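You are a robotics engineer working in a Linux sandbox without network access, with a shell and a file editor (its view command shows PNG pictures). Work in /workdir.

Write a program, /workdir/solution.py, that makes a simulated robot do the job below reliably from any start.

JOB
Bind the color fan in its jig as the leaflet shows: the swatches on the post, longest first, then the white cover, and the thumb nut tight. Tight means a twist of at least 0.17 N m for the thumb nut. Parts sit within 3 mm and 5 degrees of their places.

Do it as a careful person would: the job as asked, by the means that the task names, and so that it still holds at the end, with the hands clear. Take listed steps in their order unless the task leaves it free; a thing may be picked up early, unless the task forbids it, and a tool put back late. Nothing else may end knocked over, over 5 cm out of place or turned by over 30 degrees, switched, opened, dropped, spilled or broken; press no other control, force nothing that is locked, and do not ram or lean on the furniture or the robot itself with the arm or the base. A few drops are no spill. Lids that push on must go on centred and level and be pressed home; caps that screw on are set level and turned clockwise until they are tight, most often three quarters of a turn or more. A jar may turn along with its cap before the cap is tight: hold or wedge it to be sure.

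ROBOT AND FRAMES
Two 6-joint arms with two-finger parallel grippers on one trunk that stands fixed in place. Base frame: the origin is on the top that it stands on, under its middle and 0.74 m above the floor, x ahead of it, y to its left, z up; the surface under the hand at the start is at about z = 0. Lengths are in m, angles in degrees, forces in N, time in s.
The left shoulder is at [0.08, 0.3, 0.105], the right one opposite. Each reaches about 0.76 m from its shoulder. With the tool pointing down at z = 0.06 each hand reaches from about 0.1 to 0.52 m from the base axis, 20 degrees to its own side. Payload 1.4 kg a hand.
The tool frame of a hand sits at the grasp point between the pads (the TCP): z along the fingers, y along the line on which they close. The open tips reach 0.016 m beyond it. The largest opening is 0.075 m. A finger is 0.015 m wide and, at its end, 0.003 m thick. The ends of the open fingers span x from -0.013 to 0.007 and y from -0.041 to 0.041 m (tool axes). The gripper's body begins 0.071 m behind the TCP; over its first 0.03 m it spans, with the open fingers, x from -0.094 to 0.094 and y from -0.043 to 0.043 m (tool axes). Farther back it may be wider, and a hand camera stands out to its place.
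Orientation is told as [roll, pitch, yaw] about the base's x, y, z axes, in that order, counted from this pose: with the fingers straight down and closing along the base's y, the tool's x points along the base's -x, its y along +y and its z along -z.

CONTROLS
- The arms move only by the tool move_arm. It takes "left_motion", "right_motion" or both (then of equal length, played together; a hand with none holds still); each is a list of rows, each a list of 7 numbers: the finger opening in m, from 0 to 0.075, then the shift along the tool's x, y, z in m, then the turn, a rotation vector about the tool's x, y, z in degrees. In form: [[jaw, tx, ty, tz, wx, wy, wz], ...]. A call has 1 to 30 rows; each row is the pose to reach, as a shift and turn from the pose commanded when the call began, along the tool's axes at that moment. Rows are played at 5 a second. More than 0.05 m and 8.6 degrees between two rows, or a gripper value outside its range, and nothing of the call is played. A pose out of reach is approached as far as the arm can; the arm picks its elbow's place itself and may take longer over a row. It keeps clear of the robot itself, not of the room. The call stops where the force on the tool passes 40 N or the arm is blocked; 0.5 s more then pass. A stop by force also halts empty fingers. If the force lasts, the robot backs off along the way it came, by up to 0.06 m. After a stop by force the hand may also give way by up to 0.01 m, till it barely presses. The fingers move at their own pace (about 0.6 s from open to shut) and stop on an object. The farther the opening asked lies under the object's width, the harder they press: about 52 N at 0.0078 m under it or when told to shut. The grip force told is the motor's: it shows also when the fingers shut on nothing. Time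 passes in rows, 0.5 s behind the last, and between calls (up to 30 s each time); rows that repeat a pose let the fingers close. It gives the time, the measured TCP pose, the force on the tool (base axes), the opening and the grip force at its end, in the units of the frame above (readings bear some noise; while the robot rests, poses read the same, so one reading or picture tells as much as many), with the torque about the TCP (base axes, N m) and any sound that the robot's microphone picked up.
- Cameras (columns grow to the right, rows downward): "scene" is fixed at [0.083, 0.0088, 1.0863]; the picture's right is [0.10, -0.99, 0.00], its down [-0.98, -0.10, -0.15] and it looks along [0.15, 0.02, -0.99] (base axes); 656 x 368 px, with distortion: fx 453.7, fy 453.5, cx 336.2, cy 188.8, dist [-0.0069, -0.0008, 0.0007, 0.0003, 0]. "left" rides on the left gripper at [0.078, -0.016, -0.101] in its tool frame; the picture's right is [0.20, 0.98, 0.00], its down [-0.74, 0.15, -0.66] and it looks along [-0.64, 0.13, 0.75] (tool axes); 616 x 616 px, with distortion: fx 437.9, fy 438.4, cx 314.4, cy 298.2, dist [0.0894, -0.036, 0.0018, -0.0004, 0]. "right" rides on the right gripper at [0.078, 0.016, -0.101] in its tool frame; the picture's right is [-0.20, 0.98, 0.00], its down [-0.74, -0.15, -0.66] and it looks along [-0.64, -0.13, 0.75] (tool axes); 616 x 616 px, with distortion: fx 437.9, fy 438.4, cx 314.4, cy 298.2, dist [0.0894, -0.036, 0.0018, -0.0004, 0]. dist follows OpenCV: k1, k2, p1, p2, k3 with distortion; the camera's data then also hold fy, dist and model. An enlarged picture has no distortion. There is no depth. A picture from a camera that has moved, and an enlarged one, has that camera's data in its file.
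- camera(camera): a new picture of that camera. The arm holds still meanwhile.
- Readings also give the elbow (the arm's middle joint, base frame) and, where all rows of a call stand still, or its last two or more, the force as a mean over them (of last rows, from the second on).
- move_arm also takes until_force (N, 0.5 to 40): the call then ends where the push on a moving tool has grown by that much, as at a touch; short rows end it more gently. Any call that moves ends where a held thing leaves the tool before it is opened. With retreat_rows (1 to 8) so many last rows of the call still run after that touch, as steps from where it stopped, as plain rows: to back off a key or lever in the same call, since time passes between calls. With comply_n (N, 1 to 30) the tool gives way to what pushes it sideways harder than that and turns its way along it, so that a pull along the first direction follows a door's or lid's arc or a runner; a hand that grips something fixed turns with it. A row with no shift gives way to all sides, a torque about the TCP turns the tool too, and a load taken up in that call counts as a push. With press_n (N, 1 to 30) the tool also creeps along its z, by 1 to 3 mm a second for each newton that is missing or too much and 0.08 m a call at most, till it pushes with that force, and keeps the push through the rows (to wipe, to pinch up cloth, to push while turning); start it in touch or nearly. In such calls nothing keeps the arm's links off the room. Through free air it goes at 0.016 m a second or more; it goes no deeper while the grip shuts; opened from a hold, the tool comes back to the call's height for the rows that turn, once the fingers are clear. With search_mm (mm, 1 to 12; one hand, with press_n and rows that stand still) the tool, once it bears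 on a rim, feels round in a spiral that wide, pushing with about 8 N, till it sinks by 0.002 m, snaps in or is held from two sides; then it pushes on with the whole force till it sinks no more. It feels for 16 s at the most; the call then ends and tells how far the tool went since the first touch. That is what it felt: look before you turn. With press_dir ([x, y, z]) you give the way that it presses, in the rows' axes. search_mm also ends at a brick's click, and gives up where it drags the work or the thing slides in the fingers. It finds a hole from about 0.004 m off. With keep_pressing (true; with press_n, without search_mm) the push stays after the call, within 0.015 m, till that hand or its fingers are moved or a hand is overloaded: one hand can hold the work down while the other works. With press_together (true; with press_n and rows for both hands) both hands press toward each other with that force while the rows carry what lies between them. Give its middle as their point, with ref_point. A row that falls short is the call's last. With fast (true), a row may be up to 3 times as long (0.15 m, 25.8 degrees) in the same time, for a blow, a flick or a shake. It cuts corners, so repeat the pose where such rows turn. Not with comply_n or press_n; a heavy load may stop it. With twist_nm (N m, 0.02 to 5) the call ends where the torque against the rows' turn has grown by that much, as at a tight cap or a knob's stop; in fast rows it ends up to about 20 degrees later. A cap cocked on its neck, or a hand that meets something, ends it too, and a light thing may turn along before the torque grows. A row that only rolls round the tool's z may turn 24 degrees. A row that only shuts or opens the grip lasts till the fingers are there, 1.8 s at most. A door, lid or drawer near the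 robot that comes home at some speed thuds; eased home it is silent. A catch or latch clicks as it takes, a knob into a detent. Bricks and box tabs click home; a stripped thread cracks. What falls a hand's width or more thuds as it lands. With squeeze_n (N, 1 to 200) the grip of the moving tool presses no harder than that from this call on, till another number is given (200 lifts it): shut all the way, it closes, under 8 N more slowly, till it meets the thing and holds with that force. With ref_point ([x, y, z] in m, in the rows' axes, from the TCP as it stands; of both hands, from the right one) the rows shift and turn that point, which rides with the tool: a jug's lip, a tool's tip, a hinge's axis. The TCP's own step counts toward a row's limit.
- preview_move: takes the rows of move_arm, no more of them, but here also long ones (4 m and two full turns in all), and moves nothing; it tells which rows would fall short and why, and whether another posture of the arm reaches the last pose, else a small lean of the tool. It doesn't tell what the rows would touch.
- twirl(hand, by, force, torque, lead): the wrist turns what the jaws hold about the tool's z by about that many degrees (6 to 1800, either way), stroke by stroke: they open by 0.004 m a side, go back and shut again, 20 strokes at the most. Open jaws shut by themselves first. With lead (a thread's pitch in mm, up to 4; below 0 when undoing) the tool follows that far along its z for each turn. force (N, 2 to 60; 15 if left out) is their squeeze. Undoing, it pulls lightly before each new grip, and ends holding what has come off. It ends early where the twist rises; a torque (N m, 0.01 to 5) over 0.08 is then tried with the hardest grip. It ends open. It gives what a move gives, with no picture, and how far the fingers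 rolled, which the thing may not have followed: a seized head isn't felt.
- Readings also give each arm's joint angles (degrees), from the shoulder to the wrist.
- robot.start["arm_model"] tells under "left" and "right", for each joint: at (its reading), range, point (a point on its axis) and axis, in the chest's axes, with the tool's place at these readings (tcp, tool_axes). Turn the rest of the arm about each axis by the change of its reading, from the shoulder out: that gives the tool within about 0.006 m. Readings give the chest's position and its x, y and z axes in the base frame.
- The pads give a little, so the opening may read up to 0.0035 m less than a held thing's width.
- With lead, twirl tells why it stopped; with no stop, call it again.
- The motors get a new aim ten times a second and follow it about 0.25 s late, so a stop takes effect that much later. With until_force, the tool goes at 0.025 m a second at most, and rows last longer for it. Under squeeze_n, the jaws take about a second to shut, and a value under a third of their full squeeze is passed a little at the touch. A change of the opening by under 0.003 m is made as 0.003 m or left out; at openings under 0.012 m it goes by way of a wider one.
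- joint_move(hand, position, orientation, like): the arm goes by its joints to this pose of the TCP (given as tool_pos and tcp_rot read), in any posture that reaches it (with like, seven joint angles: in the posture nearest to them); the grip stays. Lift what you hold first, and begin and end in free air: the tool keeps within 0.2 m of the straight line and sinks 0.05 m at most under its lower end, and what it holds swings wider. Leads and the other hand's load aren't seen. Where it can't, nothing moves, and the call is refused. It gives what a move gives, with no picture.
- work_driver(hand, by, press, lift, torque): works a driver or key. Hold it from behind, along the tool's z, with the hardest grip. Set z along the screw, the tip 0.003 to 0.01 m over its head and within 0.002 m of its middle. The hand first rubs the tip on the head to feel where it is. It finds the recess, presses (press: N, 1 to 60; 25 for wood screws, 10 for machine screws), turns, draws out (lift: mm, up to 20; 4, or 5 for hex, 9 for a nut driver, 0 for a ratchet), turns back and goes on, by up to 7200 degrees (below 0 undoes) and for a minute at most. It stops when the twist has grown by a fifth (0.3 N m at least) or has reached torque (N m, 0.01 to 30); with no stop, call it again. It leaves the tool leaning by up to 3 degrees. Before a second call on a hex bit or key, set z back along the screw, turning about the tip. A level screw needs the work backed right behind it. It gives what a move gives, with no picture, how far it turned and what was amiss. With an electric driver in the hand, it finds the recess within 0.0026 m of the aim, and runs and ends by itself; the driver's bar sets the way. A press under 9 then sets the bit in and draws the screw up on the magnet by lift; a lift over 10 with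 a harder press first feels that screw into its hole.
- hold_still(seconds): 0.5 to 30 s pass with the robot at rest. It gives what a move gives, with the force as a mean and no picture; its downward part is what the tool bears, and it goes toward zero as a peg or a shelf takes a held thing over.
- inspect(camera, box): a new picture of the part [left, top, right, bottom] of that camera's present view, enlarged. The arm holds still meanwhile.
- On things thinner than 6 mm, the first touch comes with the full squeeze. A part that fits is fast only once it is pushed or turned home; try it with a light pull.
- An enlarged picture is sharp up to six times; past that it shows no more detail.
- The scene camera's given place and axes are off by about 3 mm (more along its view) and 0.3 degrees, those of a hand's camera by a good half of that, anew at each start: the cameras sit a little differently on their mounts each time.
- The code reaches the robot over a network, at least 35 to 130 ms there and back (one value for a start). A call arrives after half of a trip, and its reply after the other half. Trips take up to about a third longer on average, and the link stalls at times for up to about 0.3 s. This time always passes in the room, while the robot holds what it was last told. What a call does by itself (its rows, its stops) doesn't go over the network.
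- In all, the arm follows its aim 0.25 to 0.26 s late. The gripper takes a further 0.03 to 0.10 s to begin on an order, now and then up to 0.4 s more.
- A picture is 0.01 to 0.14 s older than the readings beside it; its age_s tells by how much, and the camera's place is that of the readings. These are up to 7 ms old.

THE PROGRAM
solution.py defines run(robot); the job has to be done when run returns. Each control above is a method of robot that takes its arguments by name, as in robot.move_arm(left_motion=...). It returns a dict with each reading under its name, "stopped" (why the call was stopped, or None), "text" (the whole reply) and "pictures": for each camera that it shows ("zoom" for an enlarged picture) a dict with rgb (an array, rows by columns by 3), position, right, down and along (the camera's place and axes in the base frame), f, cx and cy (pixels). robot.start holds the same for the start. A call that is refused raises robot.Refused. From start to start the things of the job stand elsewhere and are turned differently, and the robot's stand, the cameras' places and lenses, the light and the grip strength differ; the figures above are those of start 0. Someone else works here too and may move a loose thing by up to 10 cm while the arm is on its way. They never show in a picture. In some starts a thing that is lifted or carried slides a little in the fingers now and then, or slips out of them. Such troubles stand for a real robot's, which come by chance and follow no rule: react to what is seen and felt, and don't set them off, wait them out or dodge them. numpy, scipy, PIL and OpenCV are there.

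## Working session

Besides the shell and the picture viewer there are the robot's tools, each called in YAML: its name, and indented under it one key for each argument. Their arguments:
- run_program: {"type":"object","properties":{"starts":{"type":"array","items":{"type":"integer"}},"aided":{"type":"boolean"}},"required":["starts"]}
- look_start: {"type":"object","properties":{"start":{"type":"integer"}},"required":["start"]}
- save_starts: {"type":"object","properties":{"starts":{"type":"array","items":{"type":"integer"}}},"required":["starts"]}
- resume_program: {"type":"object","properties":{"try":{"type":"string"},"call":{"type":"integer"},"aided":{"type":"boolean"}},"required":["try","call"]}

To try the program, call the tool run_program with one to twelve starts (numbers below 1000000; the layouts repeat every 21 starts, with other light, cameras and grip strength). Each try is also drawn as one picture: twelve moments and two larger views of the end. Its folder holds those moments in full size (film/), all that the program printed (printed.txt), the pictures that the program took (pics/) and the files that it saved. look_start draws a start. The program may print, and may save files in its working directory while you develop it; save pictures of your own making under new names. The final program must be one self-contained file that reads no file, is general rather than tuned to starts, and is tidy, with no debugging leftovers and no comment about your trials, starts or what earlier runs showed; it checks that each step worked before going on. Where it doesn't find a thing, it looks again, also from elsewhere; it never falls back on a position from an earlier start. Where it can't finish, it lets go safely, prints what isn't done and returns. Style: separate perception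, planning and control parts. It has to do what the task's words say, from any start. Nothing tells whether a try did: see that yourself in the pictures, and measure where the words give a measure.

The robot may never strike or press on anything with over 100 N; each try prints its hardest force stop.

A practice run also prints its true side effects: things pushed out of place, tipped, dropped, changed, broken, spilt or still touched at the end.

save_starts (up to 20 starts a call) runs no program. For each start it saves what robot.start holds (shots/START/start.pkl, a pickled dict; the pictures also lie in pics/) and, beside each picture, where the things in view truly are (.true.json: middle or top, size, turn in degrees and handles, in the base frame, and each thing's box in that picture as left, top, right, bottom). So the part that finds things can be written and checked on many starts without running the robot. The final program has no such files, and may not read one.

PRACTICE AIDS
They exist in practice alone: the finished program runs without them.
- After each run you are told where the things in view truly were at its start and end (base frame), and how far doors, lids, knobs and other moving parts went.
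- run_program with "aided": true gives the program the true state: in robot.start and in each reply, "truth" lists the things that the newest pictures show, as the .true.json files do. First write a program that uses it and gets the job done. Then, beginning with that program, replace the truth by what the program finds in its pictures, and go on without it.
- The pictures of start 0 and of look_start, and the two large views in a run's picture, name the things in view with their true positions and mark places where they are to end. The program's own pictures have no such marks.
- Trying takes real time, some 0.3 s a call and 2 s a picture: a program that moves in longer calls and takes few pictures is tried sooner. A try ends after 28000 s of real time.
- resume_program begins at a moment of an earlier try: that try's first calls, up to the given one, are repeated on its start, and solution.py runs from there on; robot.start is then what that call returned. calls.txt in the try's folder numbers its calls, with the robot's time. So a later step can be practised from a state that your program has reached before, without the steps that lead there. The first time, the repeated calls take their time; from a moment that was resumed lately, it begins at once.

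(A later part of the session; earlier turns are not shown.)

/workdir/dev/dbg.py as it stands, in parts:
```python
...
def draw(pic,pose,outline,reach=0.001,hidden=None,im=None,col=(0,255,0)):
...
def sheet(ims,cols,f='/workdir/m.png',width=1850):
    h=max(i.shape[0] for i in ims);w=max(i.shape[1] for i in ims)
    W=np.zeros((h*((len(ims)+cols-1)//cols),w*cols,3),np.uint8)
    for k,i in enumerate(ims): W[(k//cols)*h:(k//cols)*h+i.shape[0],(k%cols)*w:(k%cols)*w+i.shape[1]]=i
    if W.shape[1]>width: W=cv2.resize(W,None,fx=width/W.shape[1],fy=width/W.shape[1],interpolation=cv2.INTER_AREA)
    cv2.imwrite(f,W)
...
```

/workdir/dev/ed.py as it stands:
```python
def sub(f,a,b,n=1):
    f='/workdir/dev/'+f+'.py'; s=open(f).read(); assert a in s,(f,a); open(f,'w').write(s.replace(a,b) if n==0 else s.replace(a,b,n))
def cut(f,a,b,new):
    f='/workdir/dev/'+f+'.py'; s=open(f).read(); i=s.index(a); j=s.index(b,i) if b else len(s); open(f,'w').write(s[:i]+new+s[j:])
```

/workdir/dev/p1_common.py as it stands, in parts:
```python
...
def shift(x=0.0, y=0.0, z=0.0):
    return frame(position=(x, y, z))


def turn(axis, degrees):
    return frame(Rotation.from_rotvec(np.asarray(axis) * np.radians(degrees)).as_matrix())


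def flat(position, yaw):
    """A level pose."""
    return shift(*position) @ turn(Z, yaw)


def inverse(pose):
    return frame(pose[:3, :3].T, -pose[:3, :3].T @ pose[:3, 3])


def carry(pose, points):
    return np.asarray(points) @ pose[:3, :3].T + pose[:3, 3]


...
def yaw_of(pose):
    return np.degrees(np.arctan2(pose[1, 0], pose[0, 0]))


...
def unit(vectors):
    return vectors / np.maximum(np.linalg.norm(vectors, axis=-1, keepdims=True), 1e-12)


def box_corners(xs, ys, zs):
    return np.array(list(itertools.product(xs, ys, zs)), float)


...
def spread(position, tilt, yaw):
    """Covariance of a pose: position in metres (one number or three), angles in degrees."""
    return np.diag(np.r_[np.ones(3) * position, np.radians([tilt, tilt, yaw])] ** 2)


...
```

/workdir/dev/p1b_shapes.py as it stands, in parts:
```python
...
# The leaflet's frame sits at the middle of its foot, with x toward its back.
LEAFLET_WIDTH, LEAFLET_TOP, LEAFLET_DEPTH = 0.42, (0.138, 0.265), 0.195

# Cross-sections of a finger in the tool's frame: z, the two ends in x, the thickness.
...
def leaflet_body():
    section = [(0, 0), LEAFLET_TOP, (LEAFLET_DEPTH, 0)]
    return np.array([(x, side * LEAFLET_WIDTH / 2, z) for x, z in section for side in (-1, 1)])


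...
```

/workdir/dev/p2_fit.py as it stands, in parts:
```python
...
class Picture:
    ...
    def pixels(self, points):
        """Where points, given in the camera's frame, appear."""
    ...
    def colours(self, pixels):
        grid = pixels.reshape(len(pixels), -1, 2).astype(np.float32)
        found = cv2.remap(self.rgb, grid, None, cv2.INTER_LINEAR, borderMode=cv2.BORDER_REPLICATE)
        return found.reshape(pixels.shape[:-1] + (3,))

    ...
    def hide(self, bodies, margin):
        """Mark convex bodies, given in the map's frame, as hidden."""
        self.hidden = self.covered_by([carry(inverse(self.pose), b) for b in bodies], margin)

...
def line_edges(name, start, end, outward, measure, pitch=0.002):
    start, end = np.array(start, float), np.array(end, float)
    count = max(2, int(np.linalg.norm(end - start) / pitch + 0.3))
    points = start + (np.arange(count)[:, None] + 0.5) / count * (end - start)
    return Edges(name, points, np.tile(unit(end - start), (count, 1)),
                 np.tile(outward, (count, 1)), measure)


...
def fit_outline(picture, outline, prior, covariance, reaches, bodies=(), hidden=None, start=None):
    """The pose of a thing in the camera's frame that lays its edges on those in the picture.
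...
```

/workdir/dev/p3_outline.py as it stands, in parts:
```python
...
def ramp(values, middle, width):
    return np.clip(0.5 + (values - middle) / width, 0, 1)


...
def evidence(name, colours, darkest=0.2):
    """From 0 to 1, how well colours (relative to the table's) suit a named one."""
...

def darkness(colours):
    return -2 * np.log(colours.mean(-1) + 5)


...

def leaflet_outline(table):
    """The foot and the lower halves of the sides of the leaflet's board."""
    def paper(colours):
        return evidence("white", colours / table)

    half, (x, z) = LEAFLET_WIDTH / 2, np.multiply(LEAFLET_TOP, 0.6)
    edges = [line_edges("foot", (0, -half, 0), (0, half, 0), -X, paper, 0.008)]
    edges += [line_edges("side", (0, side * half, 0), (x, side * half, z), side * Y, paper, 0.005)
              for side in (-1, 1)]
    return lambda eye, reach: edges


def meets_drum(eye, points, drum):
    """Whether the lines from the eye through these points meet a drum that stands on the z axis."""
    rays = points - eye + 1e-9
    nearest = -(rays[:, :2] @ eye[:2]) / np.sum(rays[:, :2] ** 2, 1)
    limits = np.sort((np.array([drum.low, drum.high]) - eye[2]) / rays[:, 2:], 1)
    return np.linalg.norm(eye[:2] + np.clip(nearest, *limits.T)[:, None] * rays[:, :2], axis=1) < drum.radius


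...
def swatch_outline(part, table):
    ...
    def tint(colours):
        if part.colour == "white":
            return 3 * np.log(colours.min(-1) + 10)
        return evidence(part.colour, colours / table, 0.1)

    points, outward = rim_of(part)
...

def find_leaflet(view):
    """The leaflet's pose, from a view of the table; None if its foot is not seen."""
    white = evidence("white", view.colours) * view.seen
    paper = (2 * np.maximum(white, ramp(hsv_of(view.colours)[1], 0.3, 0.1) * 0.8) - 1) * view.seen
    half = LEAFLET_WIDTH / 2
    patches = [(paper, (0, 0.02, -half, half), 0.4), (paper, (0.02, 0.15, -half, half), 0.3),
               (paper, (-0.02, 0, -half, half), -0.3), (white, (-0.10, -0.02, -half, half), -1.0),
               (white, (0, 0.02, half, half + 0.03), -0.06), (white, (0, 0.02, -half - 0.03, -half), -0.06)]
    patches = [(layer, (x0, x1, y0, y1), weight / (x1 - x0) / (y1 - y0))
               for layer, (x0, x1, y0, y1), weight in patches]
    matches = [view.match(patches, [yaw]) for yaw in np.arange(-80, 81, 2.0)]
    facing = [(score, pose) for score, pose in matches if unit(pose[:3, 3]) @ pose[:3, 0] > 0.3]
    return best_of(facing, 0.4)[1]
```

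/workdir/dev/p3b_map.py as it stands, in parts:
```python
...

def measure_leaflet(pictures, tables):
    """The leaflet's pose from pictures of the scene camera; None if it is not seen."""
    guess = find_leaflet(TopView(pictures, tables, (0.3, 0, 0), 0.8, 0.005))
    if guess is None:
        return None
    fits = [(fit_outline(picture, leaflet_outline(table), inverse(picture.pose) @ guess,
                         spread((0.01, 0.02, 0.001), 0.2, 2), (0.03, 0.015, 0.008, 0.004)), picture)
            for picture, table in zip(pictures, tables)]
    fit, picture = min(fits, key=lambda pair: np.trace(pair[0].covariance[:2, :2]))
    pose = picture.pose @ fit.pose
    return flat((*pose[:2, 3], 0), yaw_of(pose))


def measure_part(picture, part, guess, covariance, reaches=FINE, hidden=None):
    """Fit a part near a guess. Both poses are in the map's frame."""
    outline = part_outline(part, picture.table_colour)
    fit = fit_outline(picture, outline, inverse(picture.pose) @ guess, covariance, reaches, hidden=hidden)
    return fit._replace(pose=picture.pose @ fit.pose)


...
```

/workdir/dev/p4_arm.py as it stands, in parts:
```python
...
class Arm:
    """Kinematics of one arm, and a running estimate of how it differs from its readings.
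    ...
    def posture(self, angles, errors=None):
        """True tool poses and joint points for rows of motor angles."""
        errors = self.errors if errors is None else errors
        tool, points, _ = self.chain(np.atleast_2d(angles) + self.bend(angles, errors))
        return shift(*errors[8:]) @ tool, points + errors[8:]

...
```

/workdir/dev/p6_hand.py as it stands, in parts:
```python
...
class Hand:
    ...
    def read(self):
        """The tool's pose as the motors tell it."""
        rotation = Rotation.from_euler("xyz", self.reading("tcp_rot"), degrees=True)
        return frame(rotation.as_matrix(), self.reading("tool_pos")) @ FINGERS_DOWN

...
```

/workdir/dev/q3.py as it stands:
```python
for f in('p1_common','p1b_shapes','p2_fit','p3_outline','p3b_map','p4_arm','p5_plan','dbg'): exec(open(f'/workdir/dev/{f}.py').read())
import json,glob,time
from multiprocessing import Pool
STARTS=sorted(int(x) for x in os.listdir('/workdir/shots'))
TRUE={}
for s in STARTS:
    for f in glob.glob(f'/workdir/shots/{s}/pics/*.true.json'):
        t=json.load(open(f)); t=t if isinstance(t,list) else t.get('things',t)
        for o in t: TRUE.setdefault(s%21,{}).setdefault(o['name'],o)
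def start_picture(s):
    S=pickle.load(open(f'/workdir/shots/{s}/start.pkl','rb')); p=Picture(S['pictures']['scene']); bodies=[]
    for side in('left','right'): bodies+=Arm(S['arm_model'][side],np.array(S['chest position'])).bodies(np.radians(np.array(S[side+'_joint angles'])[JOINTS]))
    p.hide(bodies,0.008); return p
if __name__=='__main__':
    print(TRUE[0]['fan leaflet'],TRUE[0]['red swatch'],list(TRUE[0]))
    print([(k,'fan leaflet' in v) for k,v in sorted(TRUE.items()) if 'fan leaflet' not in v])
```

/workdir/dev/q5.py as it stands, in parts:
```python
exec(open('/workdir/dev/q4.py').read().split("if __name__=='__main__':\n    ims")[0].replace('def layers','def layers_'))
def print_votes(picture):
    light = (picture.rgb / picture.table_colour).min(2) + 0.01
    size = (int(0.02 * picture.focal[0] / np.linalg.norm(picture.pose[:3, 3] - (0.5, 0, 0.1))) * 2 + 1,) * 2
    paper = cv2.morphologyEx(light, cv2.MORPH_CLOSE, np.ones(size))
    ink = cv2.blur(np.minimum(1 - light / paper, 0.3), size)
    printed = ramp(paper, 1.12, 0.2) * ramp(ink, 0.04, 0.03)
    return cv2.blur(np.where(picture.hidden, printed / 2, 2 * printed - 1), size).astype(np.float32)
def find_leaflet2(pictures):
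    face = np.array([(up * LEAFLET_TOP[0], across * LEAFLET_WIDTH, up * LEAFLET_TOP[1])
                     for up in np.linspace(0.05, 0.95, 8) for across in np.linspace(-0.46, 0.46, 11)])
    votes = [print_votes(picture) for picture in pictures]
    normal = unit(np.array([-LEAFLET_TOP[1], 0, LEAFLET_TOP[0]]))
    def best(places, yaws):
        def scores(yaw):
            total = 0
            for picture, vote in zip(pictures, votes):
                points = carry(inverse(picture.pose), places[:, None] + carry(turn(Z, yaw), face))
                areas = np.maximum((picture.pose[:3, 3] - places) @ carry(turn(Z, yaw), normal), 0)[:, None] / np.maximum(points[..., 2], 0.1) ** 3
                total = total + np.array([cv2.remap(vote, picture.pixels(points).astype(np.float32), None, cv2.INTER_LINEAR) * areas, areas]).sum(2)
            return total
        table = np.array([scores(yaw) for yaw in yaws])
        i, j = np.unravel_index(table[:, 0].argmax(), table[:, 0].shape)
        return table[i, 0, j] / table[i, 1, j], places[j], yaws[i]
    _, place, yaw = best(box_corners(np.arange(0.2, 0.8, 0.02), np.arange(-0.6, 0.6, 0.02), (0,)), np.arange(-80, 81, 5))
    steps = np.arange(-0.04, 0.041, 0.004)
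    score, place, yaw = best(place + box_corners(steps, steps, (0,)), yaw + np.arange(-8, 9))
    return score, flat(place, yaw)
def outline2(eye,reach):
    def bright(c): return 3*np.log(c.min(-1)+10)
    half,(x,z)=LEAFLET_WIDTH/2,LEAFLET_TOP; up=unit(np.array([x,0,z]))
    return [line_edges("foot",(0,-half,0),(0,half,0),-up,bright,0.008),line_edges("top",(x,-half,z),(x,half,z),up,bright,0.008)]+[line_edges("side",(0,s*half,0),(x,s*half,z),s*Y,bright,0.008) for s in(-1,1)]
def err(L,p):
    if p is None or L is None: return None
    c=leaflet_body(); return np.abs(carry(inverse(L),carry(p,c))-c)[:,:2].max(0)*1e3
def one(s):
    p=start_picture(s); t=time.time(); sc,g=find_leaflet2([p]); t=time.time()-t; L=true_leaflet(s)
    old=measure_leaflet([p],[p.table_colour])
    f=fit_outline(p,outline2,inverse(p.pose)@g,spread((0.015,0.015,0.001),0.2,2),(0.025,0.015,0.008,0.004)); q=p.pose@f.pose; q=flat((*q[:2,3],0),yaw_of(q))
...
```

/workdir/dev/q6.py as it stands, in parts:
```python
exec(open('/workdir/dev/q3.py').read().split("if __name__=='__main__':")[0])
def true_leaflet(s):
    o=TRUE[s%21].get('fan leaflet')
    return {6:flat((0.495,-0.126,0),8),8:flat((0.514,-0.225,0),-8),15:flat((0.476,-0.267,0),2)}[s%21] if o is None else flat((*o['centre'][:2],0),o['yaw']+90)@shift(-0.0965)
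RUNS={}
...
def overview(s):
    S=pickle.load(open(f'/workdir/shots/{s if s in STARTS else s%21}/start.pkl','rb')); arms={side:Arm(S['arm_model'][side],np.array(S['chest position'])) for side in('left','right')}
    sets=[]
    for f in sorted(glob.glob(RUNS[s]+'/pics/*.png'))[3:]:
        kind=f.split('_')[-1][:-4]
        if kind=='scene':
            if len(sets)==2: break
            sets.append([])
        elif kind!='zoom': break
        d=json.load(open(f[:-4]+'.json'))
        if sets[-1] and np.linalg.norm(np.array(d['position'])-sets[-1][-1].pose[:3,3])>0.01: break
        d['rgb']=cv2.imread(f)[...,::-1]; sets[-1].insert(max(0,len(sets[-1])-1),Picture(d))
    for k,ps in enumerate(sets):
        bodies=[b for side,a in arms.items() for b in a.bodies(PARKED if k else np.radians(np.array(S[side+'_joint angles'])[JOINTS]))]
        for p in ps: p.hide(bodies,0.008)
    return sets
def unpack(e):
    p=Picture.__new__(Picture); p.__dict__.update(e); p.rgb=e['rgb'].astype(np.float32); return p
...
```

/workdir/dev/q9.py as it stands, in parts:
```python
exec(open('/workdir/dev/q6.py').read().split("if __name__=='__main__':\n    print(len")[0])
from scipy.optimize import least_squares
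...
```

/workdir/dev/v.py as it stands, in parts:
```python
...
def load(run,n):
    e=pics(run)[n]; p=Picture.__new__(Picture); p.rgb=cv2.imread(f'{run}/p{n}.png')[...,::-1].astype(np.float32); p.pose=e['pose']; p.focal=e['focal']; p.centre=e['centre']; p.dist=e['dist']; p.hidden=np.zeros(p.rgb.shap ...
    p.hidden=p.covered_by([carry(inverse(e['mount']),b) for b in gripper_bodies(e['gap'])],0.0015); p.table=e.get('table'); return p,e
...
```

```bash
cd /workdir; cp -r dev/bak29 /dev/null 2>&1; mkdir -p dev/bak30; cp dev/p*.py dev/trace.py dev/bak30/; cat dev/p6_hand.py | sed -n 1,110p; cat dev/trace.py; cat dev/e15.py
```

```text
cp: cannot overwrite non-directory '/dev/null' with directory 'dev/bak29'
# --------------------------------------------------------------------------------------
# Control: one hand
# --------------------------------------------------------------------------------------

PUSH = 0.012  # a command this much deeper makes the soft arm push with about 6 N


class Trouble(Exception):
    """A step did not work out."""


class Hand:
    """Moves one hand in the frame of the map and takes its pictures."""

    def __init__(self, robot, side, readings):
        self.robot, self.side, self.readings = robot, side, readings
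        self.arm = Arm(robot.start["arm_model"][side], np.array(robot.start["chest position"]))
        self.mount = inverse(self.read) @ Picture(robot.start["pictures"][side]).pose
        self.aim = self.read    # the pose last commanded
        self.lead = 0.0         # by how much that lay above the tool, when last in free air
        self.jaw = WIDE_OPEN
        self.part = None        # the part between the fingers
        self.held = None        # its pose in the tool's frame
        self.free_twists = []   # the twists read while the nut ran freely
        self.calibrated = False

    def reading(self, name):
        return self.readings[f"{self.side}_{name}"]

    @property
    def read(self):
        """The tool's pose as the motors tell it."""
        rotation = Rotation.from_euler("xyz", self.reading("tcp_rot"), degrees=True)
        return frame(rotation.as_matrix(), self.reading("tool_pos")) @ FINGERS_DOWN

    @property
    def angles(self):
        return np.radians(np.array(self.reading("joint angles"))[JOINTS])

    @property
    def pose(self):
        """The best estimate of the tool's true pose."""
        return self.arm.true_pose(self.angles, self.read)

    @property
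    def gap(self):
        return self.reading("finger_gap")

    @property
    def twist(self):
        """The torque against a clockwise turn, friction included."""
        return self.reading("wrist_torque")[2]

    def is_at(self, angles):
        return np.abs(self.angles - angles).max() < np.radians(6)

    def holds(self, part):
        return self.jaw == 0 and abs(self.gap - part.width) < 0.005

    def height_over(self, jig):
        """How high the held part is in the frame of the jig."""
        return (inverse(jig) @ self.pose @ self.held)[2, 3]

    def spheres(self):
        """Spheres that fill the hand and what it holds."""
        if self.part is None:
            return hand_spheres(self.jaw)
        points = carry(self.held, body_of(self.part))
        return np.vstack([hand_spheres(self.gap), np.c_[points, np.full(len(points), 0.002)]])

    def play(self, poses, **options):
        """Command one pose of the motors' tool after the other. Tells whether a twist has ended that."""
        for first in range(0, len(poses), 30):
            chunk = poses[first:first + 30]
            steps = [to_step(inverse(self.aim) @ pose) for pose in chunk]
            rows = [[self.jaw, *step[:3].tolist(), *np.degrees(step[3:]).tolist()] for step in steps]
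            try:
                reply = self.robot.move_arm(**{f"{self.side}_motion": rows}, **options)
            except self.robot.Refused as refusal:
                raise Trouble(f"a move was refused ({refusal})") from refusal
            self.readings.update({name: value for name, value in reply.items() if name != "pictures"})
            self.aim = self.read if reply["stopped"] or "out of reach" in reply["text"] else chunk[-1]
            if reply["stopped"] and "twist_nm" in options and "torque grew" in reply["stopped"]:
                return True
            if reply["stopped"]:
                raise Trouble(reply["stopped"])
        return False

    def line_to(self, aim, pace):
        way, angle = gap_between(self.aim, aim)
        count = int(max(way / pace, angle / min(6.0, 400 * pace))) + 1
        return [blend(self.aim, aim, (i + 1) / count) for i in range(count)]

    def step_to(self, goal):
        """The step of the motors' tool that takes the true tool to `goal`."""
        angles, room = self.arm.solve([self.pose, goal])
        if room.min() < -60:
            return inverse(self.pose) @ goal
        here, there = self.arm.chain(angles)[0]
        return inverse(here) @ there

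    def glide(self, goal, pace=0.008):
        """Go straight to a true pose, taking off any push that the hand still gives."""
        self.play(self.line_to(self.read @ self.step_to(goal), pace))

    def nudge(self, goal, pace=0.003):
        """From free air, go a little further to a true pose, keeping the lead that the joints' friction needs."""
        self.lead = (self.aim - self.read)[2, 3]
        self.play(self.line_to(self.aim @ self.step_to(goal), pace))



# ---- debugging hooks
import time,traceback
PICS=[]
def _wrap(cls,name,show):
    f=getattr(cls,name) if cls else globals()[name]
    def g(*a,**k):
        try: r=f(*a,**k)
        except Trouble as e: print('   !',name,e); raise
        t=show(r,*a,**k)
        if t is not None: print(t)
        return r
    if cls: setattr(cls,name,g)
    else: globals()[name]=g
def _fs(f): return '%.2f '%agreement(f)+' '.join('%s %d/%d'%(k[:2],f.found[k],f.expected[k]) for k in f.found)
def _pl(p): return '(%.0f %.0f %.1f y%.1f l%.1f)'%(*p[:3,3]*1e3,yaw_of(p),lean_of(p))
def _gd(g): R=g.pose; return 'x%.0f h%.0f p%.0f r%.0f d%.1f'%(carry(R,TIP*Z)[0]*1e3,np.degrees(np.arctan2(R[0,1],R[1,1])),-np.degrees(np.arcsin(R[2,0])),np.degrees(np.arcsin(R[2,1])),depth_of(SWATCHES[0],R)*1e3)
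def _look(p,h,region=None):
    p.n=len(PICS); p.call=h.robot.n
    PICS.append(dict(call=h.robot.n,side=h.side,pose=p.pose,focal=p.focal,centre=p.centre,dist=p.dist,mount=h.mount,gap=h.gap,part=h.part and h.part.name,held=h.held,region=region,fits=[],read=h.read,aim=h.aim,stack=len(JOB[0].world.stack)))
    cv2.imwrite('p%d.png'%p.n,p.rgb[...,::-1].astype(np.uint8),[cv2.IMWRITE_PNG_COMPRESSION,1])
def _fit(kind):
    def show(f,p,*a,**k):
        if hasattr(p,'n') and f is not None: PICS[p.n]['fits'].append((a[0].name if kind=='part' else 'jig',f.pose))
        p.last=getattr(p,'last',{}); p.last[kind]=f; LAST[kind]=(getattr(p,'n',-1),f)
    return show
LAST={}; JOB=[]
def _lf(kind): n,f=LAST[kind]; return 'p%d '%n+(_fs(f) if f is not None else 'none')
_wrap(Hand,'look',_look); _wrap(None,'measure_part',_fit('part')); _wrap(None,'measure_jig',_fit('jig'))
_wrap(Planner,'choose',lambda r,s,part:'#%d PLAN %s %s'%(JOB[0].robot.n,part.name,r and '%s %s %s'%(r.side,_gd(r.grasp),'' if r.spot is None else _pl(r.spot))))
_wrap(Map,'read_overview',lambda r,w,p:'overview %d pics jig %s leaflet %s '%(len(p),w.jig is not None and _pl(w.jig),w.leaflet is not None and _pl(w.leaflet))+' '.join(k.colour+_pl(v) for k,v in w.loose.items()))
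_wrap(Map,'locate',lambda r,w,p,part:' locate p%d %s'%(p.n,r and _pl(r.pose)+' '+_fs(r)))
_wrap(None,'measure_nut',lambda r,p,g:'  nut p%d %s %s'%(p.n,_pl(r.pose),_fs(r)) if hasattr(p,'n') and PICS[p.n]['region'] else None)
_wrap(Hand,'learn',lambda r,h,fit,*a:LAST.update(learn=fit))
_wrap(Job,'calibrate',lambda r,j,h:' calibrated %s p%d %s %s'%(h.side,len(PICS)-1,_fs(LAST['learn']),st(inverse(j.world.jig)@LAST['learn'].pose)))
_wrap(Job,'follow',lambda r,j,h,part,pose:' follow %s tips %s %s'%(_pl(r),(carry(inverse(r)@h.pose,TIP*Z)*1e3).round(1),_lf('part')))
def _on(j,h,jig): return '%s lag %s'%(st(inverse(jig)@h.pose@h.held),((h.read-h.aim)[:3,3]*1e3).round(1))
def _vj(r,j,h,jig):
    LAST['J']=r; return ' #%d post %s held %s jig %s | %s | %s'%(j.robot.n,_on(j,h,r),(h.held[:3,3]*1e3).round(1),((inverse(j.world.jig)@r)[:3,3]*1e3).round(1),_lf('part'),_lf('jig'))
_wrap(Job,'view_jig',_vj)
_wrap(Hand,'wriggle',lambda r,h,g,rad:' #%d wriggled %s'%(h.robot.n,_on(0,h,LAST['J'])))
_wrap(Hand,'dab',lambda r,h,g,l:' #%d dabbed %s'%(h.robot.n,_on(0,h,LAST['J'])))
_wrap(Hand,'nudge',lambda r,h,g,p=0:' #%d nudged %s'%(h.robot.n,_on(0,h,LAST['J'])) if h.part and h.height_over(LAST['J'])<0.048 else None)
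_wrap(Job,'check_hold',lambda r,j,h,p,anew=False:' held %s depth %.1f %s'%(st(h.held)[:21],depth_of(h.part,inverse(h.held))*1e3,_lf('part')) if anew or LAST['part'][0]!=p.n else None)
_wrap(Job,'is_seated',lambda r,j,h,part,jig:' SEATED %s %s %s %s t=%.0f'%(r,part.name,st(inverse(LAST['jig'][1].pose@shift(z=part.seat))@LAST['part'][1].pose) if LAST['jig'][1] else 'nojig',_lf('part'),h.readings['clock']))
_wrap(Hand,'screw',lambda r,h,d,t:' #%d screw %d met %s free %s'%(h.robot.n,d,r,h.free_twists[-1:]))
_wrap(Hand,'strain',lambda r,h,d,t:' #%d STRAIN %.2f free %s'%(h.robot.n,r,h.free_twists))
_wrap(Job,'grip',lambda r,j,h,part,pose,g:' gripped z %.1f'%(h.height_over(LAST['J'])*1e3) if part is NUT and 'J' in LAST else None)
_init=Job.__init__
def _init2(s,robot): _init(s,robot); JOB.append(s)
Job.__init__=_init2
_run=run
def _state(j): return dict(world=dict(jig=j.world.jig,leaflet=j.world.leaflet,loose={k.name:v for k,v in j.world.loose.items()},rests={k.name:v for k,v in j.world.rests.items()},nut_height=j.world.nut_height,stack=[k.name for k in j.world.stack]),hands={k:dict(errors=h.arm.errors,doubt=h.arm.doubt,mount=h.mount,jaw=h.jaw,cal=h.calibrated,part=h.part and h.part.name,held=h.held) for k,h in j.hands.items()})
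def _restore(j,s):
    N={p.name:p for p in PARTS}; w=s['world']; W=j.world; W.jig,W.leaflet=w['jig'],w['leaflet']; W.loose={N[k]:v for k,v in w['loose'].items()}; W.rests={N[k]:v for k,v in w['rests'].items()}; W.stack=[N[k] for k in w['stack']]; W.nut_height=w.get('nut_height',POST_TOP)
    for k,d in s['hands'].items(): h=j.hands[k]; h.arm.errors,h.arm.doubt,h.mount,h.jaw,h.calibrated,h.part,h.held=d['errors'],d['doubt'],d['mount'],d['jaw'],d['cal'],d['part'] and N[d['part']],d['held']
STATES={}
_try=Job.try_part
def _try2(j,part): STATES[j.robot.n]=_state(j); pickle.dump(STATES,open('states.pkl','wb')); pickle.dump(PICS,open('pics.pkl','wb')); return _try(j,part)
_tt=Job.tighten
def _tt2(j,h,jig): STATES[j.robot.n]=dict(_state(j),jig=jig,aim=h.aim,side=h.side); print('TIGHTEN at',j.robot.n,_on(j,h,jig)); return _tt(j,h,jig)
Job.tighten=_tt2
Job.try_part=_try2
def run(robot):
    out=sys.stdout; sys.stdout=open('log.txt','w',buffering=1); t0=time.time()
    try: _run(Spy(robot))
    except BaseException: traceback.print_exc(file=sys.stdout)
    finally:
        pickle.dump(PICS,open('pics.pkl','wb')); pickle.dump(STATES,open('states.pkl','wb')); print('real time %.0f'%(time.time()-t0)); sys.stdout=out
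        print(''.join(l[:200] for l in open('log.txt').readlines()[-3:]))
def resume_job(robot,folder,start,call):
    S=pickle.load(open(f'/workdir/shots/{start}/start.pkl','rb')); now={k:v for k,v in robot.start.items() if k not in('pictures','arm_model')}
    R=Spy(robot); R.start=S; j=Job(R); s=pickle.load(open(f'/workdir/runs/{folder}/states.pkl','rb'))[call]; _restore(j,s)
    for h in j.hands.values(): h.readings.update(now); h.aim=h.read
    if 'left_tool_pos' not in now: h.readings.update(R.hold_still(seconds=0.5))
    for h in j.hands.values(): h.aim=h.read
    if 'aim' in s: j.hands[s['side']].aim=s['aim']
    return j,s

def _pack(p): return dict(rgb=p.rgb.astype(np.uint8),pose=p.pose,focal=p.focal,centre=p.centre,dist=p.dist,hidden=p.hidden)
def _run(robot):
    j=Job(robot); D=dict(first=[_pack(p) for p in j.scene_pictures()]); j.park_both(); D['parked']=[_pack(p) for p in j.scene_pictures()]; D['hand']=[]
    pickle.dump(D,open('survey.pkl','wb'))
    if robot.start['pictures']['scene']['position'][2]<0.6:
        for side,posture in itertools.product(j.hands,SEARCH_POSTURES):
            h=j.take_turn(side); route=j.planner.route(side,h.angles,posture,h.spheres())
            if route: h.swing(route); D['hand'].append(_pack(h.look()))
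        pickle.dump(D,open('survey.pkl','wb'))
```

```bash
cd /workdir; cat > /tmp/e.py <<'E'
exec(open('/workdir/dev/ed.py').read())
sub('p1b_shapes','''LEAFLET_WIDTH, LEAFLET_TOP, LEAFLET_DEPTH = 0.42, (0.138, 0.265), 0.195
''','''LEAFLET_WIDTH, LEAFLET_TOP, LEAFLET_DEPTH = 0.42, (0.150, 0.265), 0.195

# The mast that stands on the trunk leans backward.
MAST = np.vstack([box_corners(*[(-0.035, 0.035)] * 3) + end for end in ((0.01, 0, 0.04), (-0.23, 0, 0.77))])
''')
sub('p3_outline','''def darkness(colours):''','''def paleness(colours):
    return 3 * np.log(colours.min(-1) + 10)


def darkness(colours):''')
sub('p3_outline','''        if part.colour == "white":
            return 3 * np.log(colours.min(-1) + 10)
        return evidence(part.colour, colours / table, 0.1)
''','''        return paleness(colours) if part.colour == "white" else evidence(part.colour, colours / table, 0.1)
''')
cut('p3_outline','def leaflet_outline(table):','def meets_drum','''def leaflet_outline(eye, reach):
    """The four edges of the leaflet's face."""
    top, half = np.array([LEAFLET_TOP[0], 0, LEAFLET_TOP[1]]), LEAFLET_WIDTH / 2 * Y
    foot = 0.02 * top
    sides = [(foot - half, foot + half, -top), (top - half, top + half, top),
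             (foot - half, top - half, -Y), (foot + half, top + half, Y)]
    return [line_edges("side", start, end, unit(out), paleness, 0.008) for start, end, out in sides]


''')
s=open('/workdir/dev/p3_outline.py').read(); i=s.index('def find_leaflet(view):')
open('/workdir/dev/p3_outline.py','w').write(s[:i]+'''def print_votes(picture):
    """From -1 to 1, how much each part of a picture looks like white paper with print on it."""
    light = (picture.rgb / picture.table_colour).min(2) + 0.01
    size = (int(0.02 * picture.focal[0] / np.linalg.norm(picture.pose[:3, 3] - (0.5, 0, 0.1))) * 2 + 1,) * 2
    paper = cv2.morphologyEx(light, cv2.MORPH_CLOSE, np.ones(size))
    ink = cv2.blur(np.minimum(1 - light / paper, 0.3), size)
    printed = ramp(paper, 1.12, 0.2) * ramp(ink, 0.04, 0.03)
    return cv2.blur(np.where(picture.hidden, printed / 2, 2 * printed - 1), size).astype(np.float32)


def find_leaflet(pictures):
    """The pose in which the leaflet's face covers the most printed paper, and the mean vote there."""
    face = box_corners(np.linspace(0.05, 0.95, 8), np.linspace(-0.46, 0.46, 11), (0,))[:, [0, 1, 0]] \\
        * (LEAFLET_TOP[0], LEAFLET_WIDTH, LEAFLET_TOP[1])
    front = unit(np.array([-LEAFLET_TOP[1], 0, LEAFLET_TOP[0]]))
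    votes = [print_votes(picture) for picture in pictures]

    def tally(picture, vote, places, turned):
        points = carry(inverse(picture.pose), places[:, None] + carry(turned, face))
        facing = np.maximum((picture.pose[:3, 3] - places) @ carry(turned, front), 0)
        areas = facing[:, None] / np.maximum(points[..., 2], 0.1) ** 3
        seen = cv2.remap(vote, picture.pixels(points).astype(np.float32), None, cv2.INTER_LINEAR)
        return np.sum([seen * areas, areas], 2)

    def best(places, yaws):
        total, area = np.stack([sum(tally(*pair, places, turn(Z, yaw)) for pair in zip(pictures, votes))
                                for yaw in yaws], 1)
        i, j = np.unravel_index(total.argmax(), total.shape)
        return places[j], yaws[i], total[i, j] / max(area[i, j], 1e-9)

    place, yaw, _ = best(box_corners(np.arange(0.2, 0.8, 0.02), np.arange(-0.6, 0.6, 0.02), (0,)), range(-80, 81, 5))
    steps = np.arange(-0.04, 0.041, 0.004)
    place, yaw, score = best(place + box_corners(steps, steps, (0,)), range(yaw - 8, yaw + 9))
    return flat(place, yaw), score


''')
cut('p3b_map','def measure_leaflet(','def measure_part(','''def measure_leaflet(pictures):
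    """The leaflet's pose from a few pictures; None if it is not seen."""
    guess, score = find_leaflet(pictures)
    if score < 0.36:
        return None
    fits = [(fit_outline(picture, leaflet_outline, inverse(picture.pose) @ guess,
                         spread((0.015, 0.015, 0.001), 0.2, 2), (0.025, 0.015, 0.008, 0.004)), picture)
            for picture in pictures]
    fit, picture = max(fits, key=lambda pair: sum(pair[0].found.values()))
    pose = picture.pose @ fit.pose
    return flat((*pose[:2, 3], 0), yaw_of(pose))


''')
E
python /tmp/e.py; sed -i 's/for p in ps: p.hide(bodies,0.008)/for p in ps: p.hide(bodies+[MAST],0.008)/' dev/q6.py
cat > dev/q7.py <<'E'
exec(open('/workdir/dev/q6.py').read().split("if __name__=='__main__':\n    print(len")[0])
def err(L,p):
    c=leaflet_body(); return np.abs(carry(inverse(L),carry(p,c))-c)[:,:2].max(0)*1e3
def one(s):
    a,b=overview(s); ps=[b[-1],a[-1]]; g,sc=find_leaflet(ps); L=true_leaflet(s); q=measure_leaflet(ps); q=g if q is None else q
    p=ps[0]; im=draw(p,inverse(p.pose)@q,leaflet_outline,0.004); cv2.putText(im,str(s),(5,30),0,1,(0,255,255),2)
    return s,sc,err(L,g),err(L,q),im
if __name__=='__main__':
    with Pool(2) as P: K=P.map(one,sorted(RUNS))
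    for k,lab in((2,'region'),(3,'outline')):
        a=np.array([r[k] for r in K]); print(lab,len(a),np.percentile(a,[50,90,97,100],axis=0).T.round(0).tolist())
    print('score',np.percentile([r[1] for r in K],[0,2,5,25,50]))
    for r in K:
        if max(r[3])>16 or r[1]<0.45: print(r[0],'%.2f'%r[1],r[2].round(),r[3].round())
    for s in (52,140):
        D=pickle.load(open(RUNS[s]+'/survey.pkl','rb')); L=true_leaflet(s)
        for i,e in enumerate(D['hand']):
            p=unpack(e); g,sc=find_leaflet([p]); q=measure_leaflet([p]); print(s,i,'%.2f'%sc,err(L,g).round(),q is not None and err(L,q).round())
E
time python dev/q7.py
```

```text
region 48 [[15.0, 34.0, 40.0, 334.0], [8.0, 22.0, 40.0, 306.0]]
outline 48 [[6.0, 10.0, 15.0, 334.0], [5.0, 9.0, 26.0, 306.0]]
score [0.2395 0.3984 0.4322 0.5711 0.6584]
22 0.43 [19. 17.] [6. 7.]
52 0.24 [334. 306.] [334. 306.]
59 0.44 [19. 11.] [6. 5.]
72 0.43 [29. 23.] [4. 7.]
93 0.41 [40. 21.] [11.  8.]
140 0.55 [13. 48.] [ 8. 35.]
52 0 0.02 [ 45. 351.] False
52 1 0.01 [401. 962.] False
52 2 0.05 [106.  42.] False
52 3 0.03 [480. 910.] False
52 4 0.03 [403. 220.] False
52 5 0.00 [98. 31.] False
52 6 0.03 [429. 422.] False
52 7 0.01 [525. 358.] False
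52 8 0.01 [563. 323.] False
52 9 0.00 [754. 808.] False
52 10 0.32 [75. 25.] False
52 11 0.05 [128. 100.] False
52 12 0.01 [807. 919.] False
52 13 0.02 [510. 836.] False
52 14 0.02 [322. 222.] False
52 15 0.14 [65. 21.] False
52 16 0.01 [585. 305.] False
52 17 0.00 [323. 331.] False
140 0 0.00 [400. 850.] False
140 1 0.01 [694. 951.] False
140 2 0.03 [123.  54.] False
140 3 0.02 [130.  41.] False
140 4 0.02 [426. 180.] False
140 5 0.00 [320. 338.] False
140 6 0.03 [509. 409.] False
140 7 0.00 [510. 575.] False
140 8 0.00 [556. 408.] False
140 9 0.00 [551. 744.] False
140 10 0.28 [53. 53.] False
140 11 0.06 [58. 28.] False
140 12 0.04 [530. 714.] False
140 13 0.02 [647. 881.] False
140 14 0.02 [328. 147.] False
140 15 0.18 [63. 37.] False
140 16 0.01 [645. 297.] False
140 17 0.01 [469. 308.] False
real	1m11.980s
user	1m34.981s
sys	0m21.163s
```

```bash
cd /workdir; cat > dev/q9.py <<'E'
exec(open('/workdir/dev/q6.py').read().split("if __name__=='__main__':\n    print(len")[0])
ims=[]
for s in (52,140):
    D=pickle.load(open(RUNS[s]+'/survey.pkl','rb')); L=true_leaflet(s)
    for i in (1,4,10,13):
        p=unpack(D['hand'][i]); im=draw(p,inverse(p.pose)@L,leaflet_outline,0.004); cv2.putText(im,'%d %d %s'%(s,i,p.pose[:3,3].round(2)),(5,30),0,0.8,(0,255,255),2); ims.append(im)
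sheet(ims,4,width=1600)
S=pickle.load(open('/workdir/shots/52/start.pkl','rb')); arms={side:Arm(S['arm_model'][side],np.array(S['chest position'])) for side in('left','right')}
for q in ([45,-28,105,84,90,0],[45,-28,105,60,90,0],[30,-28,95,65,90,0],[30,-35,100,65,90,0],[30,-35,105,55,90,0]):
    t=arms['left'].posture(np.radians(q))[0][0]; print(q,t[:3,3].round(3),t[:3,2].round(2))
print(np.degrees(arms['left'].limits).round())
for k in sorted(TRUE): L=true_leaflet(k); print(k,L[:2,3].round(2),round(yaw_of(L)),end='; ')
E
python dev/q9.py
```

```text
[45, -28, 105, 84, 90, 0] [0.173 0.187 0.212] [ 0.25 -0.25 -0.94]
[45, -28, 105, 60, 90, 0] [0.239 0.121 0.249] [ 0.49 -0.49 -0.72]
[30, -28, 95, 65, 90, 0] [0.273 0.177 0.299] [ 0.65 -0.38 -0.66]
[30, -35, 100, 65, 90, 0] [0.25  0.19  0.295] [ 0.67 -0.39 -0.63]
[30, -35, 105, 55, 90, 0] [0.275 0.176 0.291] [ 0.72 -0.41 -0.56]
[[-148.  173.]
 [ -88.  118.]
 [  30.  175.]
 [ -88.   88.]
 [   2.  178.]
 [-118.  118.]]
0 [ 0.51 -0.03] -3; 1 [ 0.49 -0.16] -13; 2 [ 0.52 -0.04] -8; 3 [ 0.45 -0.01] 13; 4 [ 0.47 -0.01] -13; 5 [ 0.49 -0.07] 49; 6 [ 0.5  -0.13] 8; 7 [ 0.48 -0.04] 10; 8 [ 0.51 -0.22] -8; 9 [ 0.53 -0.03] 51; 10 [ 0.51 -0.08] 7; 11 [ 0.61 -0.13] 56; 12 [ 0.47 -0.12] 1; 13 [ 0.51 -0.17] 13; 14 [ 0.51 -0.12] -3; 15 [ 0.48 -0.27] 2; 16 [ 0.4  -0.18] -4; 17 [ 0.48 -0.23] 8; 18 [ 0.58 -0.11] 31; 19 [ 0.5 -0.1] 14; 
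```

View /workdir/m.png

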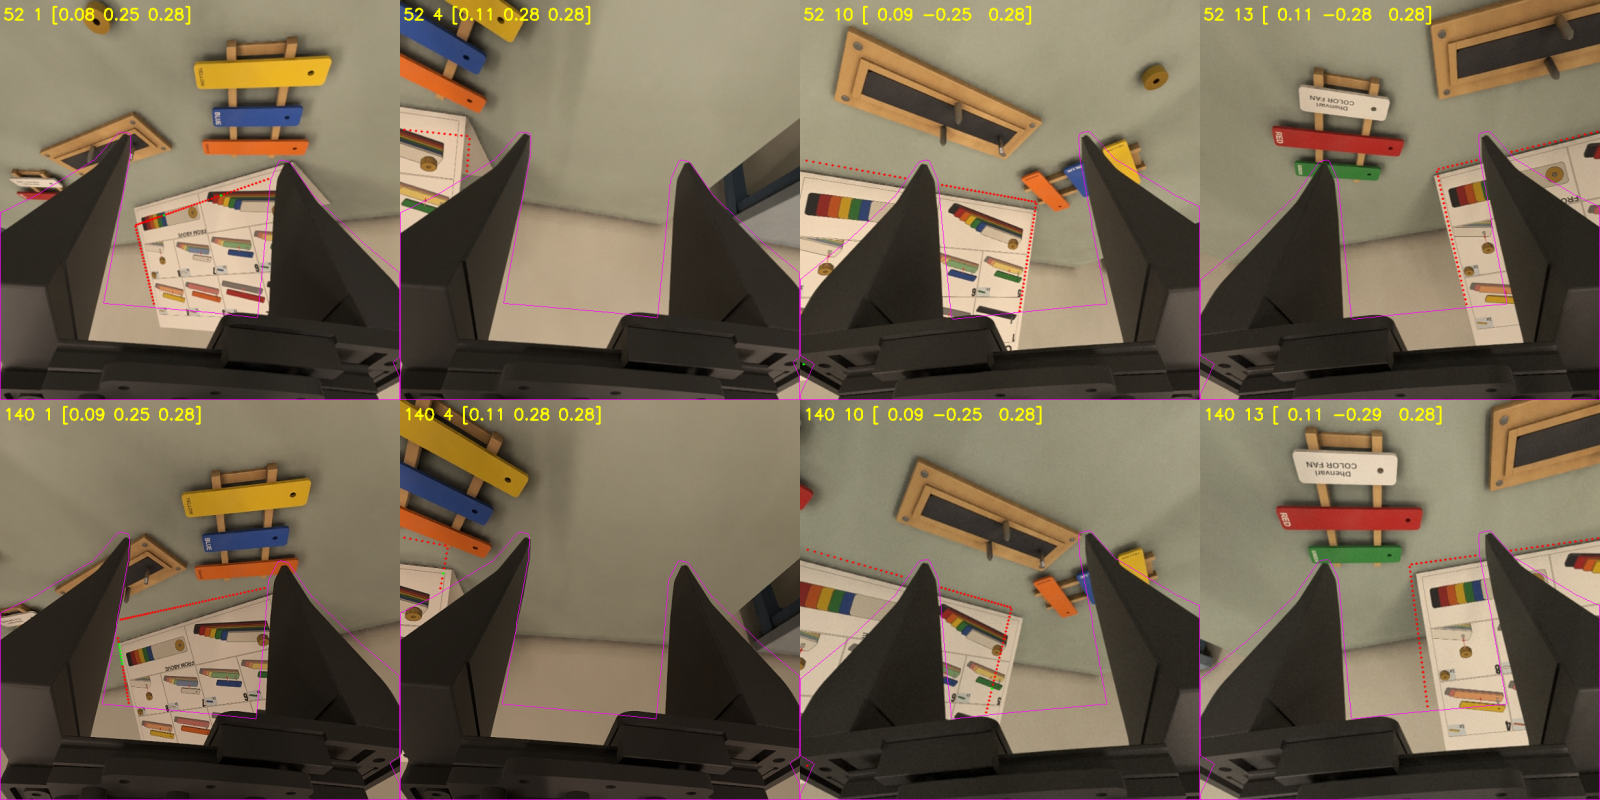

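```bash
cd /workdir; cat > dev/q9.py <<'E'
exec(open('/workdir/dev/q6.py').read().split("if __name__=='__main__':\n    print(len")[0])
R=[]
for s in STARTS:
    S=pickle.load(open(f'/workdir/shots/{s}/start.pkl','rb')); e=np.array(S['pictures']['scene']['position']); L=true_leaflet(s)
    front=carry(turn(Z,yaw_of(L)),unit(np.array([-LEAFLET_TOP[1],0,LEAFLET_TOP[0]]))); c=carry(L,(0.075,0,0.13))
    R.append((round(float(unit(e-c)@front),2),s,e.round(2).tolist()))
print(sorted(R)[:14]); print(sorted(R,key=lambda r:-r[2][0])[:6])
E
python dev/q9.py
```

```text
[(0.52, 140, [-0.11, -1.26, 0.45]), (0.66, 52, [-0.47, 0.93, 0.49]), (0.73, 16, [-0.58, 1.33, 1.59]), (0.76, 76, [-0.16, 0.38, 0.81]), (0.78, 69, [-0.08, 0.39, 0.88]), (0.78, 80, [0.19, -0.68, 0.79]), (0.78, 93, [-0.69, -0.11, 0.83]), (0.78, 118, [-0.17, 0.34, 0.82]), (0.79, 72, [-0.72, -0.14, 0.78]), (0.79, 137, [-0.18, -0.24, 1.0]), (0.8, 13, [-0.23, 0.32, 0.79]), (0.8, 15, [-0.15, 0.21, 1.35]), (0.8, 17, [-0.12, 0.26, 0.86]), (0.8, 101, [-0.31, 0.35, 0.63])]
[(0.88, 95, [0.63, -1.06, 0.75]), (0.88, 116, [0.63, -0.97, 0.86]), (0.82, 68, [0.54, -1.17, 0.98]), (0.9, 74, [0.53, -0.86, 0.98]), (0.84, 114, [0.43, -0.48, 1.01]), (0.87, 9, [0.31, -0.45, 1.02])]
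```

```bash
cd /workdir; python --version; cat > /tmp/e.py <<'E'
exec(open('/workdir/dev/ed.py').read())
cut('p3_outline','def find_leaflet(pictures):','    place, yaw, _ = best(','''def find_leaflet(picture):
    """The pose in which the leaflet's face covers the most printed paper, and the mean vote there."""
    face = box_corners(np.linspace(0.05, 0.95, 8), np.linspace(-0.46, 0.46, 11), (0,))[:, [0, 1, 0]] \\
        * (LEAFLET_TOP[0], LEAFLET_WIDTH, LEAFLET_TOP[1])
    front = unit(np.array([-LEAFLET_TOP[1], 0, LEAFLET_TOP[0]]))
    votes = print_votes(picture)

    def tally(places, turned):
        points = carry(inverse(picture.pose), places[:, None] + carry(turned, face))
        facing = np.maximum((picture.pose[:3, 3] - places) @ carry(turned, front), 1e-9)
        areas = facing[:, None] / np.maximum(points[..., 2], 0.1) ** 3
        seen = cv2.remap(votes, picture.pixels(points).astype(np.float32), None, cv2.INTER_LINEAR)
        return np.sum([seen * areas, areas], 2)

    def best(places, yaws):
        total, area = np.stack([tally(places, turn(Z, yaw)) for yaw in yaws], 1)
        i, j = np.unravel_index(total.argmax(), total.shape)
        return places[j], yaws[i], total[i, j] / area[i, j]

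''')
cut('p3b_map','def measure_leaflet(','def measure_part(','''def measure_leaflet(picture):
    """The leaflet's pose from a picture of the scene camera; None if too little of it is seen."""
    guess, score = find_leaflet(picture)
    if score < 0.36:
        return None
    fit = fit_outline(picture, leaflet_outline, inverse(picture.pose) @ guess,
                      spread((0.015, 0.015, 0.001), 0.2, 2), (0.025, 0.015, 0.008, 0.004))
    pose = picture.pose @ fit.pose
    return flat((*pose[:2, 3], 0), yaw_of(pose))


''')
E
python /tmp/e.py
cat > dev/q7.py <<'E'
exec(open('/workdir/dev/q6.py').read().split("if __name__=='__main__':\n    print(len")[0])
def err(L,p):
    c=leaflet_body(); return np.abs(carry(inverse(L),carry(p,c))-c)[:,:2].max(0)*1e3
def one(a):
    s,k=a
    if k: p=overview(s)[1][-1]
    else: p=start_picture(s); p.hide([MAST],0.008)
    g,sc=find_leaflet(p); L=true_leaflet(s); q=measure_leaflet(p); q=g if q is None else q
    return s,sc,err(L,g),err(L,q)
if __name__=='__main__':
  for k,SS in((1,sorted(RUNS)),(0,STARTS)):
    with Pool(2) as P: K=P.map(one,[(s,k) for s in SS])
    for k,lab in((2,'region'),(3,'outline')):
        a=np.array([r[k] for r in K]); print(lab,len(a),np.percentile(a,[50,90,97,100],axis=0).T.round(0).tolist())
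    print('score',np.percentile([r[1] for r in K],[0,2,5,25,50]))
    for r in K:
        if max(r[3])>16 or r[1]<0.45: print(r[0],'%.2f'%r[1],r[2].round(),r[3].round())
E
time python dev/q7.py
```

```text
Python 3.13.15
region 48 [[12.0, 29.0, 40.0, 504.0], [8.0, 22.0, 44.0, 413.0]]
outline 48 [[6.0, 10.0, 15.0, 504.0], [5.0, 9.0, 26.0, 413.0]]
score [0.2148 0.4009 0.4461 0.6675 0.7117]
52 0.21 [504. 413.] [504. 413.]
72 0.43 [25. 32.] [5. 7.]
93 0.41 [38. 25.] [11.  8.]
140 0.79 [17. 52.] [ 8. 35.]
region 100 [[15.0, 34.0, 44.0, 288.0], [8.0, 22.0, 91.0, 258.0]]
outline 100 [[6.0, 13.0, 47.0, 288.0], [5.0, 11.0, 74.0, 258.0]]
score [0.2878 0.3154 0.3721 0.5502 0.6386]
17 0.44 [11. 10.] [7. 5.]
52 0.29 [288. 258.] [288. 258.]
68 0.65 [ 9. 17.] [ 7. 16.]
72 0.43 [31. 20.] [4. 6.]
80 0.41 [23.  9.] [2. 5.]
82 0.39 [34. 23.] [9. 3.]
84 0.45 [  7. 115.] [  3. 121.]
85 0.37 [32. 17.] [47. 17.]
93 0.41 [40. 21.] [11.  8.]
97 0.36 [23. 19.] [23. 19.]
101 0.39 [15. 14.] [7. 3.]
106 0.32 [13.  3.] [13.  3.]
108 0.41 [50. 57.] [17.  7.]
112 0.42 [  6. 104.] [  4. 100.]
122 0.35 [24.  8.] [24.  8.]
129 0.41 [68. 90.] [51. 74.]
139 0.40 [17. 21.] [6. 3.]
140 0.30 [17. 55.] [17. 55.]
142 0.74 [44. 22.] [55. 23.]
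real	1m13.462s
user	1m53.952s
sys	0m28.331s
```

```bash
cd /workdir; cat > dev/q7.py <<'E'
exec(open('/workdir/dev/q6.py').read().split("if __name__=='__main__':\n    print(len")[0])
def err(L,p):
    c=leaflet_body(); return np.abs(carry(inverse(L),carry(p,c))-c)[:,:2].max(0)*1e3
def own(s):
    for f in glob.glob(f'/workdir/shots/{s}/pics/*.true.json'):
        t=json.load(open(f)); t=t if isinstance(t,list) else t.get('things',t)
        for o in t:
            if o['name']=='fan leaflet': return flat((*o['centre'][:2],0),o['yaw']+90)@shift(-0.0965)
    return true_leaflet(s)
def one(a):
    s,k=a
    if k: p=overview(s)[1][-1]
    else: p=start_picture(s); p.hide([MAST],0.008)
    g,sc=find_leaflet(p); L=own(s)
    f=fit_outline(p,leaflet_outline,inverse(p.pose)@g,spread((0.015,0.015,0.001),0.2,2),(0.025,0.015,0.008,0.004)); q=p.pose@f.pose; q=flat((*q[:2,3],0),yaw_of(q))
    im=draw(p,f.pose,leaflet_outline,0.004); cv2.putText(im,'%d %d'%a,(5,30),0,1,(0,255,255),2)
    return s,k,sc,sum(f.found.values()),sum(f.expected.values()),err(L,q),im
if __name__=='__main__':
    with Pool(2) as P: K=P.map(one,[(s,1) for s in sorted(RUNS)]+[(s,0) for s in STARTS])
    for k in(1,0): print(np.percentile([r[3] for r in K if r[1]==k],[0,2,5,10,25,50]))
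    for r in sorted(K,key=lambda r:r[3]):
        if max(r[5])>18 or r[3]<50: print(*r[:2],'%.2f'%r[2],*r[3:5],r[5].round())
    sheet([r[6] for r in sorted(K,key=lambda r:-max(r[5]))[2:11]],3)
E
time python dev/q7.py
```

```text
[  0.    62.98  96.85 108.8  118.   143.5 ]
[  0.    31.82  50.7   73.9   90.75 113.  ]
52 1 0.21 0 0 [504. 413.]
52 0 0.29 0 8 [288. 258.]
129 0 0.41 23 108 [51. 74.]
85 0 0.37 32 60 [47. 17.]
142 0 0.74 37 111 [55. 23.]
112 0 0.42 45 109 [  4. 100.]
140 0 0.30 51 70 [ 6. 29.]
84 0 0.45 73 105 [  3. 121.]
140 1 0.79 128 178 [ 8. 35.]
real	0m32.766s
user	1m3.406s
sys	0m1.060s
```

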